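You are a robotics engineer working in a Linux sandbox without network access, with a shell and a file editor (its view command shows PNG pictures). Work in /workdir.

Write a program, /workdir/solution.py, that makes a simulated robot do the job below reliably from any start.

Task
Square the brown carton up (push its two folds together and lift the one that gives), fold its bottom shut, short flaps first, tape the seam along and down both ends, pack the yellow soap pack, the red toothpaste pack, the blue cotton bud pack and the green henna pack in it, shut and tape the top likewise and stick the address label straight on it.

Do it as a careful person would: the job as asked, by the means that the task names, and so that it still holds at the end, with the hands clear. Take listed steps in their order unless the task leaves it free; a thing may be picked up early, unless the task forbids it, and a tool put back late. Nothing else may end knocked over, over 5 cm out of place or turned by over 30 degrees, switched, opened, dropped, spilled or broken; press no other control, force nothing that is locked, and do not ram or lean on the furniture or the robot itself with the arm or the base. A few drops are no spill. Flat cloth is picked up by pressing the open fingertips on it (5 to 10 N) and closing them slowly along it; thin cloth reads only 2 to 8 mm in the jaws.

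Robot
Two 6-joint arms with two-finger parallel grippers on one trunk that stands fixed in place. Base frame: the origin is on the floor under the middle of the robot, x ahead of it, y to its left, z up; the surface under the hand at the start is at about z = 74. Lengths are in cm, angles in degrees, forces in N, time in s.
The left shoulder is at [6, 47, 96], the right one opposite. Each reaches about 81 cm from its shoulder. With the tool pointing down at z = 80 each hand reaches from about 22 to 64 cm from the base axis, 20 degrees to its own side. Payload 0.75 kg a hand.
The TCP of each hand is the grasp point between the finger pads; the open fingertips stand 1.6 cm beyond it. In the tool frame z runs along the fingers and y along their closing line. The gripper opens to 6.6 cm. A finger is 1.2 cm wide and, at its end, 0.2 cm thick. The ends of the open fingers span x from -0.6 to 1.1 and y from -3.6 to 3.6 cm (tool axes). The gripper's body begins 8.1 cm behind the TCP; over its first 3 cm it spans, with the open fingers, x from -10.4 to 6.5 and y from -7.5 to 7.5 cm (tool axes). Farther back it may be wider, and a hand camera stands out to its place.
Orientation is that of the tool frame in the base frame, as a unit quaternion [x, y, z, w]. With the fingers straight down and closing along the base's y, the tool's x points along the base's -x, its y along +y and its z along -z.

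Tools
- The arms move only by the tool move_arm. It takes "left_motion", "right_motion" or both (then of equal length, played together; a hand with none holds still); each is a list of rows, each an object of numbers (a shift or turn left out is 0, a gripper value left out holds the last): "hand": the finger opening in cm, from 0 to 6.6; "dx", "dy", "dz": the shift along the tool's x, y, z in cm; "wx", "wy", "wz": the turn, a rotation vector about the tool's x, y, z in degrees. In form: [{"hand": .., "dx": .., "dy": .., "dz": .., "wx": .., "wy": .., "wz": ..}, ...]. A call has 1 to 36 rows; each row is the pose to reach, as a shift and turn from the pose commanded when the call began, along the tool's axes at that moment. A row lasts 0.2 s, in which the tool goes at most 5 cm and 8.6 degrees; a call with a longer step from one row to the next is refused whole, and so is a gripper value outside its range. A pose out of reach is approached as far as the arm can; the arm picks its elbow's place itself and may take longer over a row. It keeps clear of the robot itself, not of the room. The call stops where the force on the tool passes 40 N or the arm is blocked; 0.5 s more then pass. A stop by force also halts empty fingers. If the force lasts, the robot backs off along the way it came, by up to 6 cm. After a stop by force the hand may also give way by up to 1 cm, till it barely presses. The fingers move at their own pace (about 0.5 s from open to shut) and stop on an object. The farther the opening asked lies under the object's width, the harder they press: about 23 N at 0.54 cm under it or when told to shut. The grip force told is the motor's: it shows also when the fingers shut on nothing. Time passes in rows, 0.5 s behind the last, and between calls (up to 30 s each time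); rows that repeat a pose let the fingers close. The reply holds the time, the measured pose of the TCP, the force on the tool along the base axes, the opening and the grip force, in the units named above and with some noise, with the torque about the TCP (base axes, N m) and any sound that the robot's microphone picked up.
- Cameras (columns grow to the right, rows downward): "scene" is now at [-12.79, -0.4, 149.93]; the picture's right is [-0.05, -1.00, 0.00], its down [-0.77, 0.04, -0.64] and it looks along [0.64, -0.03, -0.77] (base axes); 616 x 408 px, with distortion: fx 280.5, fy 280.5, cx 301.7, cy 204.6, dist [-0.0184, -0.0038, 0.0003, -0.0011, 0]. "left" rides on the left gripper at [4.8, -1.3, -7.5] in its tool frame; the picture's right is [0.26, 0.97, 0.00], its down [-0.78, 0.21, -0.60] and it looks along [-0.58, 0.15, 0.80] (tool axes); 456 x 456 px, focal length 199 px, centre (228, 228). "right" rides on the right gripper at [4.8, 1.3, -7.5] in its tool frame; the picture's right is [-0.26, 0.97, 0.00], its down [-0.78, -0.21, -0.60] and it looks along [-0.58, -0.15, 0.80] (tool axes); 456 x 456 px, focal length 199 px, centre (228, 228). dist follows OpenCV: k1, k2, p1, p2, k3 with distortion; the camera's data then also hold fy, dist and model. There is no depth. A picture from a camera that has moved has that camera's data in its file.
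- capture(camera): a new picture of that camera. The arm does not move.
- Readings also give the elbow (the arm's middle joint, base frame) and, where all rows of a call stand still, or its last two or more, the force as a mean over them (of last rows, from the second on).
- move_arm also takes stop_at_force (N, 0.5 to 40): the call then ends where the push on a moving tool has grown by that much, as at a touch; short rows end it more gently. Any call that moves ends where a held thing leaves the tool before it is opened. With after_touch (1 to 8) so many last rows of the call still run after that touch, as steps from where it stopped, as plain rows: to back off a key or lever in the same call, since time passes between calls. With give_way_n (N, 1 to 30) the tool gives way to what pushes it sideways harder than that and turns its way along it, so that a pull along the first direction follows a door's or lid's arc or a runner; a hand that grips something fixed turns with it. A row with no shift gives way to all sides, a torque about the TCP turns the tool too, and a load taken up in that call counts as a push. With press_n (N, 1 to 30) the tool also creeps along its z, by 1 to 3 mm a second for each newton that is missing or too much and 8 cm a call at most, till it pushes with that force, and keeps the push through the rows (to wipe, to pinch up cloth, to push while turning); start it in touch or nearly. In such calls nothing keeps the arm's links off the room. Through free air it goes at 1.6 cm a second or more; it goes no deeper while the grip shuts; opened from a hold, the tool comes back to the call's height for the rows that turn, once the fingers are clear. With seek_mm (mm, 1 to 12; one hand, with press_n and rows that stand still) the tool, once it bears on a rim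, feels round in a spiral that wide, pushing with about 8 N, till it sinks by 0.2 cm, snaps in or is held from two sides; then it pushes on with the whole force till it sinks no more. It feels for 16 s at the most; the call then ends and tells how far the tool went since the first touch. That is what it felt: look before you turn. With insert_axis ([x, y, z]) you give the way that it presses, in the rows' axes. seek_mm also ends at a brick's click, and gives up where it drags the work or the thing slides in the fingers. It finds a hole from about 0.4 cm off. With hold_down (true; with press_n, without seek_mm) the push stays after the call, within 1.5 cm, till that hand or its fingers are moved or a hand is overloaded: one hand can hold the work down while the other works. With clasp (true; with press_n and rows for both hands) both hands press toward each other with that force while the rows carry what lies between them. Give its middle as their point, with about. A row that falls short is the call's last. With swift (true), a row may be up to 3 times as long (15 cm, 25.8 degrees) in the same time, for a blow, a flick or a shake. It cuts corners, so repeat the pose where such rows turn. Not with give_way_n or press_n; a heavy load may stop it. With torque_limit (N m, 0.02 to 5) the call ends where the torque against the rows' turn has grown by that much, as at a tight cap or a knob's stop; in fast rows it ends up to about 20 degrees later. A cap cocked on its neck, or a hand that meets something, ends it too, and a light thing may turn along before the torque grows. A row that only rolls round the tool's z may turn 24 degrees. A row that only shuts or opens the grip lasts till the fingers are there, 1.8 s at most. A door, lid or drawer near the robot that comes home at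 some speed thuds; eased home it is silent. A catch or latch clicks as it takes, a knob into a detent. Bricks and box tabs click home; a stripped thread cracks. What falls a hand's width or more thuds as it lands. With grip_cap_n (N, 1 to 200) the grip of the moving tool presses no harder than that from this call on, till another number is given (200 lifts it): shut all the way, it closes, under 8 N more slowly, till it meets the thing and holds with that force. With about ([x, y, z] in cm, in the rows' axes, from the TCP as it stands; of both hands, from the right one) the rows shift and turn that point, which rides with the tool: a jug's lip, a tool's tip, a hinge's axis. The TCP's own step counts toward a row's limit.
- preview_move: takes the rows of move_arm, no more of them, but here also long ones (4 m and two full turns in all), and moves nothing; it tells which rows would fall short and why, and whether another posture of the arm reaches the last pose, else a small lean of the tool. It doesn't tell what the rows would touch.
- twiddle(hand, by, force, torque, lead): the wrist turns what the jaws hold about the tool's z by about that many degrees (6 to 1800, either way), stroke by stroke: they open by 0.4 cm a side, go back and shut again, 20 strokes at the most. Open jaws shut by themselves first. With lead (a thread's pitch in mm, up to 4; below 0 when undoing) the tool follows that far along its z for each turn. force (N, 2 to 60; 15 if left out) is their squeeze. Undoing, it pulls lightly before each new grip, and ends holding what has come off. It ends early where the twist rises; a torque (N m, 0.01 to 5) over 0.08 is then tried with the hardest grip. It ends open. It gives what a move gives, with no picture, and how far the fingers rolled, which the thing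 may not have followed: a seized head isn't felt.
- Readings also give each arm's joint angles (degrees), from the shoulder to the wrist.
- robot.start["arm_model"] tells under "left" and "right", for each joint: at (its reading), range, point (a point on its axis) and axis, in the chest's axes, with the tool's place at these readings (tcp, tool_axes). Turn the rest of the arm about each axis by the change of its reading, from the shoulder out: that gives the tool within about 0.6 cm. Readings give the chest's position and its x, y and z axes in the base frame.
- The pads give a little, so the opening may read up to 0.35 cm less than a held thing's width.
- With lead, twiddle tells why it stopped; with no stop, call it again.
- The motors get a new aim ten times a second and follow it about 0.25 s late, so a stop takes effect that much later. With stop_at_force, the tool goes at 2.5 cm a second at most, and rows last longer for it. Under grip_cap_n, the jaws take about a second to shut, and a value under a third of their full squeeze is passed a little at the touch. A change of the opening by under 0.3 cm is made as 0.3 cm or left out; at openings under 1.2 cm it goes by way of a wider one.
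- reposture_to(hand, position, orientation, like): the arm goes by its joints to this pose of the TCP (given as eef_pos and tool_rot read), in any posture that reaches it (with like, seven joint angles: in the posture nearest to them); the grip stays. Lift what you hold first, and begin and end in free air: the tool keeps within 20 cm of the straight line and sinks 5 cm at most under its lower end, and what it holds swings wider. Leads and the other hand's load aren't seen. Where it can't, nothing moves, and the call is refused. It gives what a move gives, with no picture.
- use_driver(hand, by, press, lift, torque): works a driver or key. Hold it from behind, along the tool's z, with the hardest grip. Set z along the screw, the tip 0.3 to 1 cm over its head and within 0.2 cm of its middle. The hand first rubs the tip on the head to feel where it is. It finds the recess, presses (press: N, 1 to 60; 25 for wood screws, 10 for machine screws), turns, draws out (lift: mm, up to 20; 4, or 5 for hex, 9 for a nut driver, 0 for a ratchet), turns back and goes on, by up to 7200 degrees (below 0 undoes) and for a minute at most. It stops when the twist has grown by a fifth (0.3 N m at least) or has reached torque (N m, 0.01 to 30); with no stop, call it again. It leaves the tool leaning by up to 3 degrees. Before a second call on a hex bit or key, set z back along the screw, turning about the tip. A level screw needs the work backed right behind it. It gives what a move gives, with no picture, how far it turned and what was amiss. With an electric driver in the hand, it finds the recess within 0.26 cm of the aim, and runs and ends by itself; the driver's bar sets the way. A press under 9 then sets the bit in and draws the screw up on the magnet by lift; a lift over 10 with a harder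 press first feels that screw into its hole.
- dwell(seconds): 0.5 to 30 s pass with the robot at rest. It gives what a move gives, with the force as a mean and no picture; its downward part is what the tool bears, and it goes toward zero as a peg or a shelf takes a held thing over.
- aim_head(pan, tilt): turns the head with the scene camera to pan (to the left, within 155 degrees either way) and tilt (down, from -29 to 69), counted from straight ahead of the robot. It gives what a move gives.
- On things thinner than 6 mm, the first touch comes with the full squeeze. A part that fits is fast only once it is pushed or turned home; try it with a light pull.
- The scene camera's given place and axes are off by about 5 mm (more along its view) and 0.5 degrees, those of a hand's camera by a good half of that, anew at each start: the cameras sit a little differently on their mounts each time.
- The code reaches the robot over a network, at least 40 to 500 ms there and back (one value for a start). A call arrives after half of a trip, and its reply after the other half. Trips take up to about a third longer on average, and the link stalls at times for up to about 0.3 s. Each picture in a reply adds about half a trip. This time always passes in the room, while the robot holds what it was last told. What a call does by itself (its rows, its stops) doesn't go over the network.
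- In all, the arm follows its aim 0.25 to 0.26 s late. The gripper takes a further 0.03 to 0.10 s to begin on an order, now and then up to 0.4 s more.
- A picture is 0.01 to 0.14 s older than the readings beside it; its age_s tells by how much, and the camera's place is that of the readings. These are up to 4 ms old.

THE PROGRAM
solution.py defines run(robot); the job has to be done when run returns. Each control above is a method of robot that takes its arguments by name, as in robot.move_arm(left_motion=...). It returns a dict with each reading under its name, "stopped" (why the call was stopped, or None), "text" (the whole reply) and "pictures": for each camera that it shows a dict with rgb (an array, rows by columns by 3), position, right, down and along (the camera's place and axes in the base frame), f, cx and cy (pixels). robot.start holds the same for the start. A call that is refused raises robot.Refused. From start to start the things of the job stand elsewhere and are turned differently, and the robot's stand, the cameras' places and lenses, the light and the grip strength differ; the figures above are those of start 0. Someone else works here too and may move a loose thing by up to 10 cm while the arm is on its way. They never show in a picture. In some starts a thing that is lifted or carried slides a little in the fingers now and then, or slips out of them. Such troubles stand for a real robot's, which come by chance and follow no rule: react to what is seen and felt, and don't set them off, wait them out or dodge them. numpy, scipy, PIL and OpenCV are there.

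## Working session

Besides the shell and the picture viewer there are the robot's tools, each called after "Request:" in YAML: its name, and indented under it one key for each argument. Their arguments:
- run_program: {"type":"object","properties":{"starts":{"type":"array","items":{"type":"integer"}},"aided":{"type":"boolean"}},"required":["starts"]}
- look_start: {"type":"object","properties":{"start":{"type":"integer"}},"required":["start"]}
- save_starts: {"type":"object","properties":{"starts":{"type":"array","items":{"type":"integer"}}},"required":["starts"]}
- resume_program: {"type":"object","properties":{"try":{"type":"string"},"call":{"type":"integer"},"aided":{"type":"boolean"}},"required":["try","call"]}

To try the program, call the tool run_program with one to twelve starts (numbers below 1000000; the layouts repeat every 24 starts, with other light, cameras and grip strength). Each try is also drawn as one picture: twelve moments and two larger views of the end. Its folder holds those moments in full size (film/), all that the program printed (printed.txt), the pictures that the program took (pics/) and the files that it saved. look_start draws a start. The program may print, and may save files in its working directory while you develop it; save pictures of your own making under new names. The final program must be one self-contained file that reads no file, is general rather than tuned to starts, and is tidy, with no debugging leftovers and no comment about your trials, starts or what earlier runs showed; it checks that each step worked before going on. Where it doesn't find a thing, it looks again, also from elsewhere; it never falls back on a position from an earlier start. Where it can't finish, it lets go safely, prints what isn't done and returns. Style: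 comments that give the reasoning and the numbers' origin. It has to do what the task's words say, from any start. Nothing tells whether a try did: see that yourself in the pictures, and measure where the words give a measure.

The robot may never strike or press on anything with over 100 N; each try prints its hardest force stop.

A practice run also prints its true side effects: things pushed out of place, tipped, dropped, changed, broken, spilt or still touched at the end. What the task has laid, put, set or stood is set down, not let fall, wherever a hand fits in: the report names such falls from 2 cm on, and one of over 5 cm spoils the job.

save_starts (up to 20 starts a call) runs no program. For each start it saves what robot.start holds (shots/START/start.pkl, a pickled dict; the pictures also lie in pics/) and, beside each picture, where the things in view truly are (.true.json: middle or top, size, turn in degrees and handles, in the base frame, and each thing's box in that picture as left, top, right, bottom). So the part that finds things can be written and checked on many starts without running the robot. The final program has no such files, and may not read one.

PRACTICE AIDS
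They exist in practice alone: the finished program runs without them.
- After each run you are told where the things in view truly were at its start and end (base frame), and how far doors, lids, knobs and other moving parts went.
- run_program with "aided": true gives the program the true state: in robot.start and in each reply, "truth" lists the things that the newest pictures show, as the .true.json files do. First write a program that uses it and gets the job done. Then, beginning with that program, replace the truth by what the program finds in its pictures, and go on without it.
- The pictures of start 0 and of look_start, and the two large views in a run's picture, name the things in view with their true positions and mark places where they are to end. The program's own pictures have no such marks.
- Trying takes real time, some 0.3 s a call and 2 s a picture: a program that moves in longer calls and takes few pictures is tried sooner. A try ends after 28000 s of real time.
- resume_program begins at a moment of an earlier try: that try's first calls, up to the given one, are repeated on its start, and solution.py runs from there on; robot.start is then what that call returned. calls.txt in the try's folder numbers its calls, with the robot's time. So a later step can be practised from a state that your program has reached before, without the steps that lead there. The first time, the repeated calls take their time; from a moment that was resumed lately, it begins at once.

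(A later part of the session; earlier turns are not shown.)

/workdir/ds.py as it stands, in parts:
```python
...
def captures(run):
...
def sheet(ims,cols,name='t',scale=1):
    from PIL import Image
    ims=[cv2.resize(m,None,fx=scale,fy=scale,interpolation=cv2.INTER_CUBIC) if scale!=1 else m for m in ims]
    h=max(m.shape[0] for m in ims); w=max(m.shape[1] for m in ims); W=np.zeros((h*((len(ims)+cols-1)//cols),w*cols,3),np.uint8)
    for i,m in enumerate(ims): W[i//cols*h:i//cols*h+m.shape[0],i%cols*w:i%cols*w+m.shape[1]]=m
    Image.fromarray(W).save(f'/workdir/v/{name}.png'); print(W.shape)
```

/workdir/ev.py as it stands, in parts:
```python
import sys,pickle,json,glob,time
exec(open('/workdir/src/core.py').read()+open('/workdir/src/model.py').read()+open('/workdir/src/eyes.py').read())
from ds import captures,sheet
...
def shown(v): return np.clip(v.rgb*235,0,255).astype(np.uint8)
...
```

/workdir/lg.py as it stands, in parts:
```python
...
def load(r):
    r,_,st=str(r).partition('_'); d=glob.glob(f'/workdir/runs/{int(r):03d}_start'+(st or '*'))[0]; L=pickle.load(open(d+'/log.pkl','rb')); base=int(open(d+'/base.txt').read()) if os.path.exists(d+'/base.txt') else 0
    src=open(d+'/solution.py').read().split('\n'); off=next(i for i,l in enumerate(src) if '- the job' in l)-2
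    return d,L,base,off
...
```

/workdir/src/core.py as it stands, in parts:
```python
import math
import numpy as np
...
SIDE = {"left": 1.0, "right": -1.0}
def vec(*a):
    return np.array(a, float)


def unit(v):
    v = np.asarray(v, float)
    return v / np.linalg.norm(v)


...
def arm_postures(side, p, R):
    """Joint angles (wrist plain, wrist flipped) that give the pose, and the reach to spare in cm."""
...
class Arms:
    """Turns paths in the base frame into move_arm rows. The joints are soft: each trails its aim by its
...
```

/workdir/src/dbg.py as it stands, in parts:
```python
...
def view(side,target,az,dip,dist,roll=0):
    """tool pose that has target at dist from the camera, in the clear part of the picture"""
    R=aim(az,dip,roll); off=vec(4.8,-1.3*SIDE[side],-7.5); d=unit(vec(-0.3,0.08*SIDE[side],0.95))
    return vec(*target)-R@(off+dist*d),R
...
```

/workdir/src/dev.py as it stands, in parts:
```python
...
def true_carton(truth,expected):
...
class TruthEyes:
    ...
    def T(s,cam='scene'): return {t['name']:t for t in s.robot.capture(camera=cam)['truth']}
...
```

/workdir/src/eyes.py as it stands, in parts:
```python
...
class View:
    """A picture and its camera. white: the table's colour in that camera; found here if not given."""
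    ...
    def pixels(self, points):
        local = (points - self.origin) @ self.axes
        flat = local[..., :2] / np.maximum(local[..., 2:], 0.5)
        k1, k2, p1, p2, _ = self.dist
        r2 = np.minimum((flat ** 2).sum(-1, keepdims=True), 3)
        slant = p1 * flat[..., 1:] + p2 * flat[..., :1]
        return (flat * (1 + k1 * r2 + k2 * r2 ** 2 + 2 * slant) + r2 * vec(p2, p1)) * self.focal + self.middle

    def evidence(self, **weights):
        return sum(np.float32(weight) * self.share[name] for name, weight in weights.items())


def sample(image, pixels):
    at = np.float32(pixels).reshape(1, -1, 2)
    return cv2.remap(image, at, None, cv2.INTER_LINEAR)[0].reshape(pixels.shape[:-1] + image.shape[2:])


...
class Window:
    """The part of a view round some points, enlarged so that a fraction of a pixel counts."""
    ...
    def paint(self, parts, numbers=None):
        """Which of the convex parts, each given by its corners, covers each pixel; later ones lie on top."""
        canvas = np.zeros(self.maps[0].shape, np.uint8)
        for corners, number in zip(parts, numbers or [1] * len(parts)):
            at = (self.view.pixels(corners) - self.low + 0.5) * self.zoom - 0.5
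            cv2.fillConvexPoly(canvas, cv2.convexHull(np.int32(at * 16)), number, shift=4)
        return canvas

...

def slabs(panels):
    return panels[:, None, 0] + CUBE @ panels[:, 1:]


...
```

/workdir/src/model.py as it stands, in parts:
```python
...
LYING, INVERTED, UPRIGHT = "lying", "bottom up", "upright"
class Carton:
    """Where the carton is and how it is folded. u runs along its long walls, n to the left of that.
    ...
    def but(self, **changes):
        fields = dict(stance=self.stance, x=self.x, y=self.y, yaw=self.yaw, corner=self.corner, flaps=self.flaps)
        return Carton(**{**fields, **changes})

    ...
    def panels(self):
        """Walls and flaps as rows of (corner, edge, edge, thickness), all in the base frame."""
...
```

View /workdir/v/t.png

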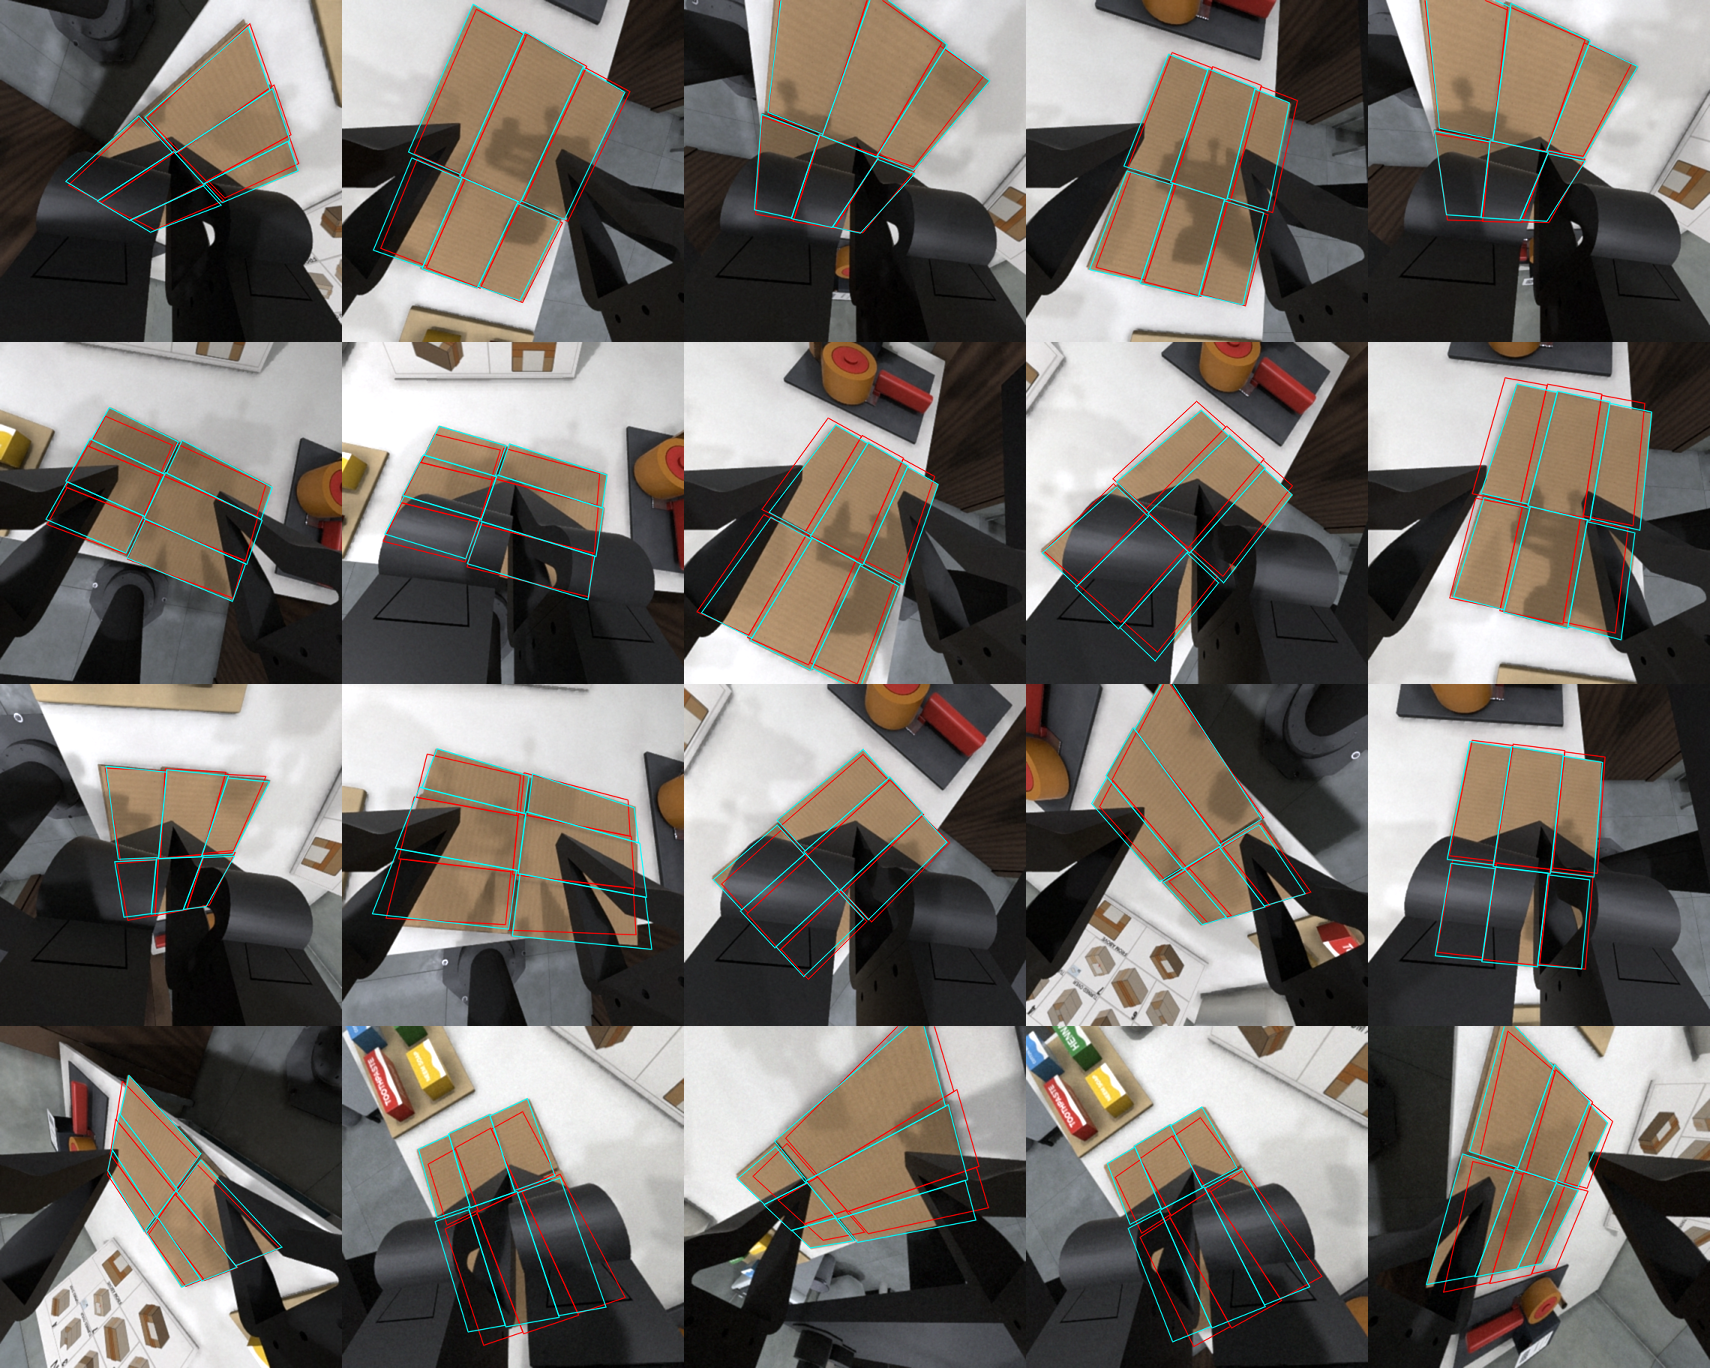

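```bash
cd /workdir
python3 - <<'P'
s=open('/workdir/src/eyes.py').read()
a=s.index('def slabs')
s=s[:a]+'''def outline(view, parts, inside, reach, spacing=6):
    """Looks for the true outline of convex parts within reach pixels of where they are thought to be. Gives
    points on the parts' outline, where each is seen, and the outline's normal there. inside: a map that
    is 1 on the thing, -1 on what may lie round it and 0 on what may hide it."""
    points, normals = [], []
    for corners in parts:
        at = view.pixels(corners)
        ring = cv2.convexHull(np.float32(at), returnPoints=False)[:, 0]
        for a, b in zip(ring, np.roll(ring, -1)):
            n = min(round(np.linalg.norm(at[b] - at[a]) / spacing), 100)
            points += [corners[a] + (corners[b] - corners[a]) * (k + 0.5) / n for k in range(n)]
            normals += [unit((at[b] - at[a])[::-1] * (1, -1)) for _ in range(n)]
    points, normals = np.reshape(points, (-1, 3)), np.reshape(normals, (-1, 2))
    at = view.pixels(points)
    window = Window(view, points, 9999, 2, inside)
    beyond = sample(window.paint(parts), 2 * (at + 1.2 * normals) + 0.5) == 0
    steps = np.arange(-reach - 3, reach + 3.1, 0.5)
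    lines = at[:, None] + steps[:, None] * normals[:, None]
    colour, belongs = sample(view.rgb, lines), sample(inside, lines)
    # Each place on a line is judged by the colours 2 px to either side, and then set on the steepest change.
    clear = np.minimum(belongs[:, :-8], -belongs[:, 8:])
    slope = np.linalg.norm(colour[:, 5:-3] - colour[:, 3:-5], axis=2)
    merit = (clear > 0.4) * slope * np.exp(-0.5 * (steps[4:-4] / reach) ** 2)
    best = merit[:, 2:-2].argmax(1)[:, None] + np.arange(5)
    weights = np.take_along_axis(slope, best, 1) ** 3 + 1e-12
    shift = (steps[4:-4][best] * weights).sum(1) / weights.sum(1)
    found = beyond & (merit[:, 2:-2].max(1) > 0)
    return points[found], (at + shift[:, None] * normals)[found], normals[found]


'''+s[a:]
s=s.replace('''    def evidence(self''','''    def moved(self, origin, axes):
        other = copy.copy(self)
        other.origin, other.axes = origin, axes
        return other

    def evidence(self''')
s=s.replace('''    at = np.float32(pixels).reshape(1, -1, 2)
    return cv2.remap(image, at, None, cv2.INTER_LINEAR)[0].reshape(pixels.shape[:-1] + image.shape[2:])''','''    at = np.float32(pixels).reshape(len(pixels), -1, 2)
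    return cv2.remap(image, at, None, cv2.INTER_LINEAR).reshape(pixels.shape[:-1] + image.shape[2:])''')
open('/workdir/src/eyes.py','w').write(s)
P
sed -i 's/^import math$/import copy\nimport math/' src/core.py
cat > exp/v2.py <<'E'
exec(open('/workdir/ev.py').read())
out={}; ims=[]
for S in (1,11,16):
    C=captures(f'66_{S}'); box=true_carton(C[0]['truth'],Carton(LYING,40,0,-90,2)); P=box.panels(); cs=slabs(P)
    white={}
    for s in SIDE:
        px=np.concatenate([cv2.blur(c['pic']['rgb'],(5,5))[::4,::4].reshape(-1,3) for c in C if c['cam']==s]).astype(float); white[s]=np.median(px[px.min(1)>=np.percentile(px.min(1),90)],0)
    for c in C:
        if c['cam']=='scene': continue
        side=c['cam']; v=View(c['pic'],white[side]); card=v.evidence(card=1,white=-1,board=1)
        def pose(d):
            R=Rot.from_rotvec(d[3:],degrees=True).as_matrix(); return v.moved(v.origin+d[:3],R@v.axes)
        d=np.zeros(6)
        for reach in (25,12,5,3):
            pts,at,nr=outline(pose(d),cs,card,reach)
            f=lambda d:np.r_[((pose(d).pixels(pts)-at)*nr).sum(1)/max(.5,reach/6),d/(1.5,1.5,1.5,4,4,4)]
            r=least_squares(f,d,loss='cauchy'); d=r.x
        w=pose(d); p=vec(*c['last'][side+'_eef_pos']); R=Rot.from_quat(c['last'][side+'_tool_rot']).as_matrix()
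        q=np.delete(vec(*c['last'][side+'_joint angles']),2); q=min(arm_postures(side,p,R)[0],key=lambda a:np.abs(a-q).sum())
        e=((w.pixels(pts)-at)*nr).sum(1)
        print(S,side[0],c['n'],len(pts),'%.2f %.2f'%(np.median(e),np.median(np.abs(e))),np.sqrt(np.diag(np.linalg.inv(r.jac.T@r.jac))))
        cam=R.T@(v.origin-p),R.T@v.axes
        v2=copy.copy(v); v2.rgb=v2.share=v2.bright=None
        out.setdefault((S,side),[]).append(dict(n=c['n'],q=q,cam=cam,v=v2.__dict__,pts=pts,at=at,nr=nr,last=c['last']))
        im=shown(v).copy()
        for a,ee in zip(at,e): cv2.circle(im,tuple(np.int32(a+.5)),2,(0,255,0) if abs(ee)<.7 else (255,0,0),-1)
        ims.append(im)
pickle.dump(out,open('exp/cal.pkl','wb')); sheet(ims[64:76],4)
E
python3 exp/v2.py | awk 'NR%5==0'
```

```text
1 l 34 89 -0.00 0.12 [0.1 0.1 0.  0.2 0.2 0.1]
1 l 69 114 -0.01 0.19 [0.1 0.1 0.  0.2 0.2 0.1]
1 l 104 107 0.01 0.13 [0.1 0.2 0.1 0.3 0.2 0. ]
1 r 142 97 -0.05 0.15 [0.2 0.2 0.  0.2 0.4 0.1]
1 r 176 86 -0.04 0.17 [0.2 0.2 0.1 0.2 0.3 0.1]
1 r 213 149 0.00 0.20 [0.1 0.  0.1 0.1 0.2 0. ]
11 l 21 96 0.01 0.26 [0.3 0.1 0.1 0.2 0.6 0.1]
11 l 56 149 -0.03 0.24 [0.1 0.1 0.  0.1 0.1 0. ]
11 l 95 85 0.00 0.11 [0.1 0.1 0.  0.2 0.2 0.1]
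11 r 136 135 -0.02 0.20 [0.2 0.  0.  0.1 0.3 0.1]
11 r 173 82 -0.00 0.15 [0.2 0.1 0.  0.2 0.4 0.1]
11 r 210 119 -0.03 0.20 [0.1 0.1 0.  0.2 0.1 0.1]
16 l 7 93 0.01 0.14 [0.2 0.2 0.3 0.3 0.5 0.1]
16 l 40 91 -0.01 0.15 [0.2 0.1 0.1 0.2 0.4 0.1]
16 l 76 108 -0.01 0.38 [0.5 0.1 0.3 0.3 1.  0.2]
16 l 110 97 -0.01 0.16 [0.  0.1 0.1 0.2 0.1 0.1]
16 r 145 65 0.01 0.12 [0.4 1.  0.7 1.7 1.3 0.3]
16 r 186 89 -0.03 0.22 [0.1 0.1 0.  0.1 0.2 0.1]
16 r 222 88 0.02 0.07 [0.1 0.2 0.1 0.3 0.2 0.1]
```

View /workdir/v/t.png

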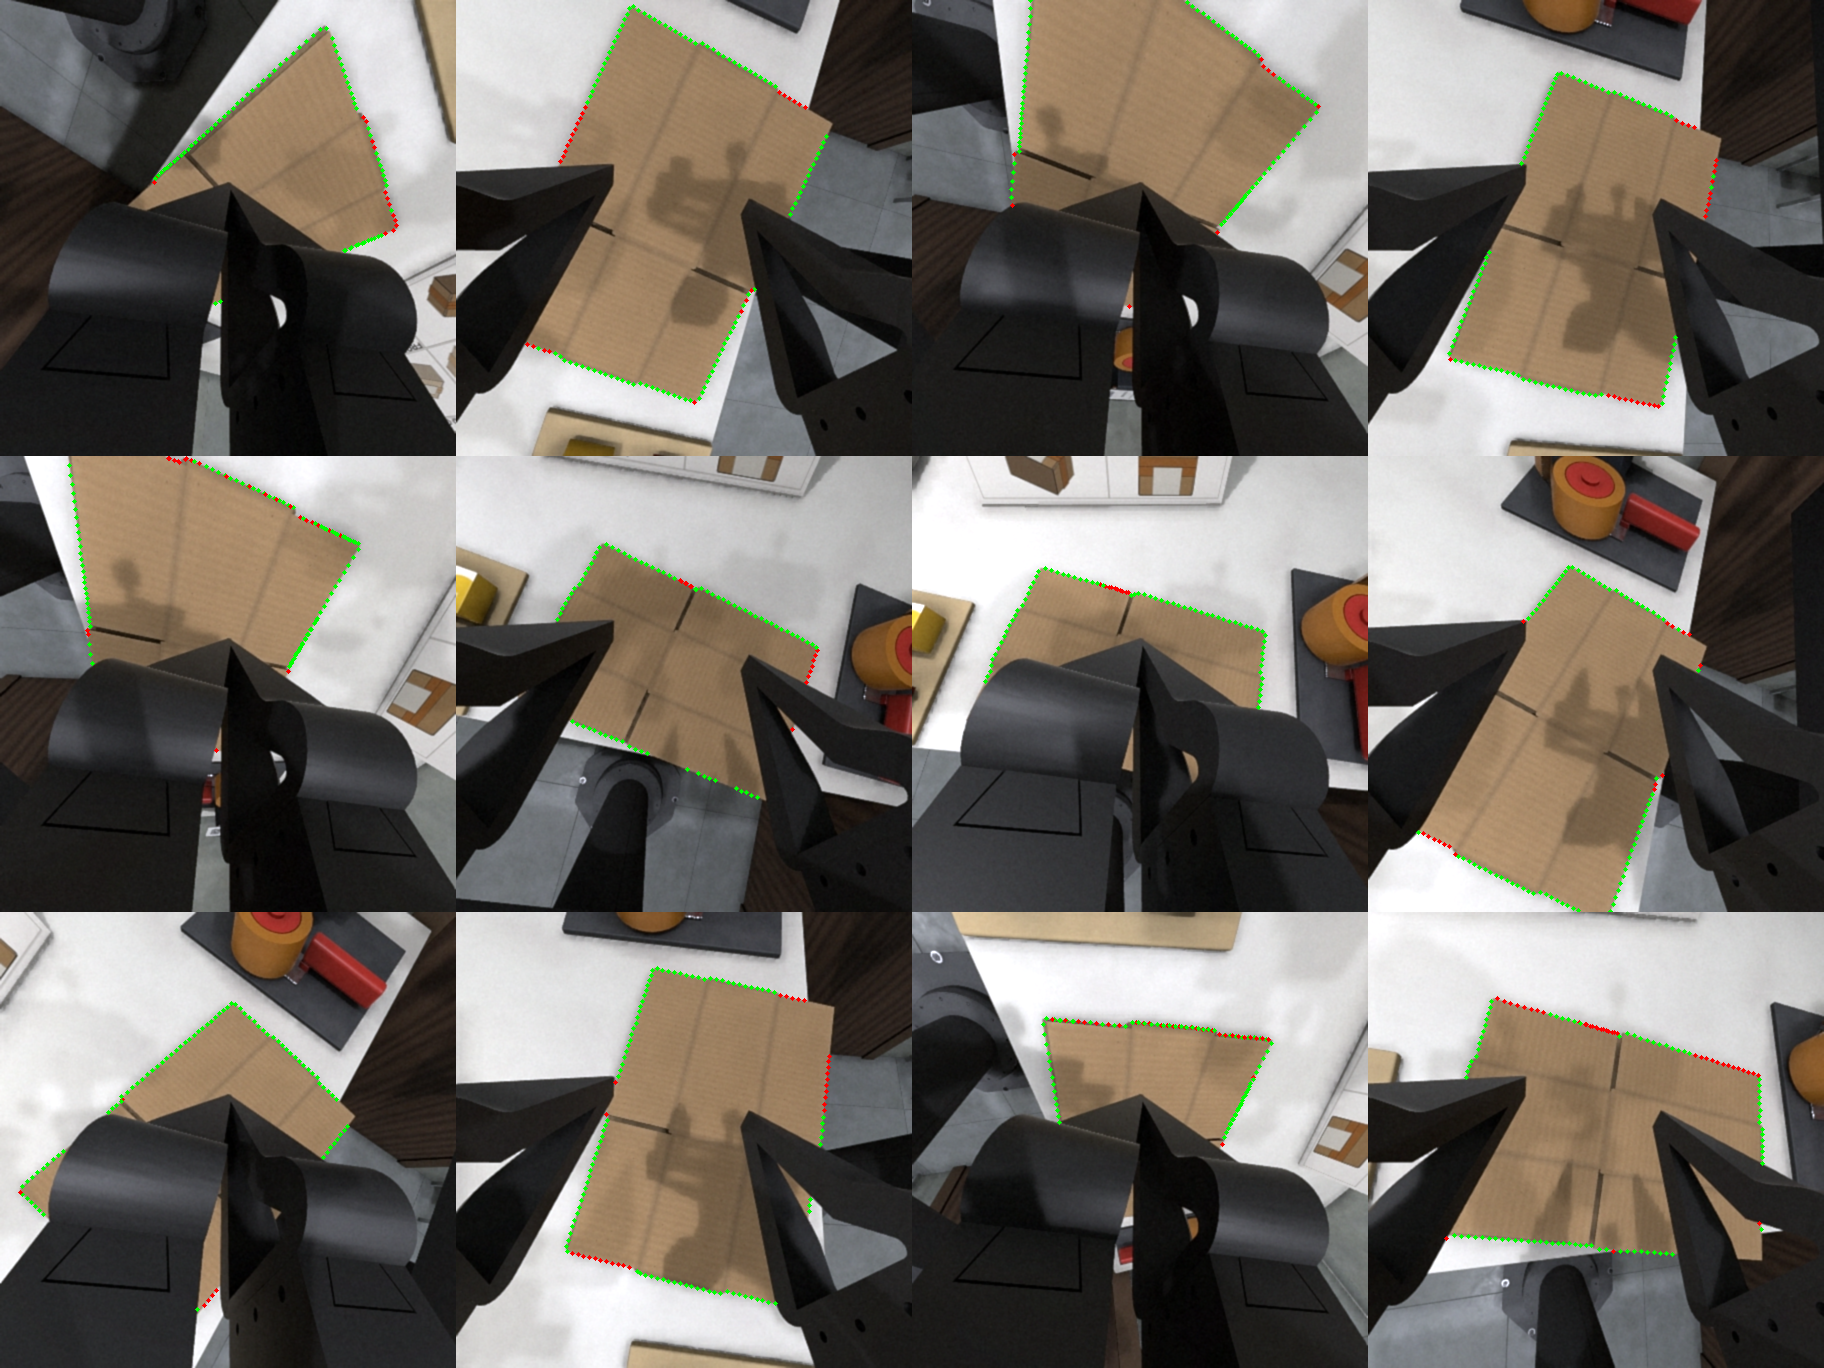

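```bash
cd /workdir && cat > exp/v3.py <<'E'
exec(open('/workdir/ev.py').read())
np.set_printoptions(precision=2)
D=pickle.load(open('exp/cal.pkl','rb'))
BOX={S:true_carton(captures(f'66_{S}')[0]['truth'],Carton(LYING,40,0,-90,2)) for S in (1,11,16)}
def mk(d): v=View.__new__(View); v.__dict__.update(d['v']); return v
# shape: per-picture free poses, residuals by edge
acc={}
for (S,side),L in D.items():
    P=BOX[S].panels(); inv=np.linalg.inv(P[:,1:])
    for d in L:
        loc=(d['pts'][None]-P[:,None,0])@inv; k=np.abs(loc-.5).max(-1).argmin(0); d['k']=k; d['loc']=loc[k,np.arange(len(k))]
def shaped(S,d,s):
    b=BOX[S].but(corner=2+s[5]); P=b.panels().copy()
    for k in range(12):
        short=k<6
        if k%3: 
            P[k,2]+=unit(P[k,2])*s[0 if short else 1]; e=unit(P[k,1])*s[2 if short else 3]; P[k,0]-=e; P[k,1]+=2*e
        else: e=unit(P[k,1])*s[4 if short else 6]; P[k,0]-=e; P[k,1]+=2*e
        P[k,3]*=1+s[7]/.35
    p=P[d['k']]; return p[:,0]+np.einsum('ni,nij->nj',d['loc'],p[:,1:])
items=[(S,d) for (S,side),L in D.items() for d in L[1::2]]
s=np.zeros(8); poses=[np.zeros(6) for _ in items]
def r1(S,d,x,s):
    v=mk(d); w=v.moved(v.origin+x[:3],Rot.from_rotvec(x[3:],degrees=True).as_matrix()@v.axes); return ((w.pixels(shaped(S,d,s))-d['at'])*d['nr']).sum(1)
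from scipy.sparse import lil_matrix
n=[len(d['pts']) for _,d in items]; A=lil_matrix((sum(n),8+6*len(items))); o=0
for i,m in enumerate(n): A[o:o+m,:8]=1; A[o:o+m,8+6*i:14+6*i]=1; o+=m
f=lambda x:np.concatenate([r1(S,d,x[8+6*i:14+6*i],x[:8]) for i,(S,d) in enumerate(items)])
x=least_squares(f,np.zeros(A.shape[1]),jac_sparsity=A,loss='soft_l1',f_scale=.3,x_scale='jac',max_nfev=40).x
print('short len, long len, short side, long side, short wall, corner, long wall, thick',x[:8],np.median(np.abs(f(x))),np.percentile(np.abs(f(x)),90))
E
time python3 exp/v3.py
```

```text
short len, long len, short side, long side, short wall, corner, long wall, thick [ 0.31  0.03 -0.1  -0.09 -0.01  0.34 -0.   -0.2 ] 0.11655512907232773 0.43777218555215214
real	0m9.941s
user	0m10.002s
sys	0m0.116s
```

```bash
cd /workdir && python3 - <<'P'
s=open('exp/v3.py').read()
s=s.replace("P[k,3]*=1+s[7]/.35","P[k,3]*=1+s[7 if k//3 in(0,2) else 8]/.35").replace("-d['at'])*d['nr']).sum(1)","-d['at'])*d['nr']).sum(1)+s[9]")
s=s.replace("8+6*","10+6*").replace("14+6*","16+6*").replace(":8]",":10]")
open('exp/v3.py','w').write(s)
P
python3 exp/v3.py
python3 - <<'P'
exec(open('/workdir/ev.py').read())
C=captures('66_16'); box=true_carton(C[0]['truth'],Carton(LYING,40,0,-90,2))
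H=[c for c in C if c['cam']=='left']
sheet([H[0]['pic']['rgb'][50:200,200:420],H[5]['pic']['rgb'][130:280,40:260],H[6]['pic']['rgb'][60:210,60:280],H[2]['pic']['rgb'][100:250,0:220]],2,scale=4)
P
```

```text
short len, long len, short side, long side, short wall, corner, long wall, thick [ 0.28 -0.   -0.13 -0.12 -0.04  0.35 -0.03 -0.2  -0.17  0.29] 0.11682857702648243 0.4320424232701313
(1200, 1760, 3)
```

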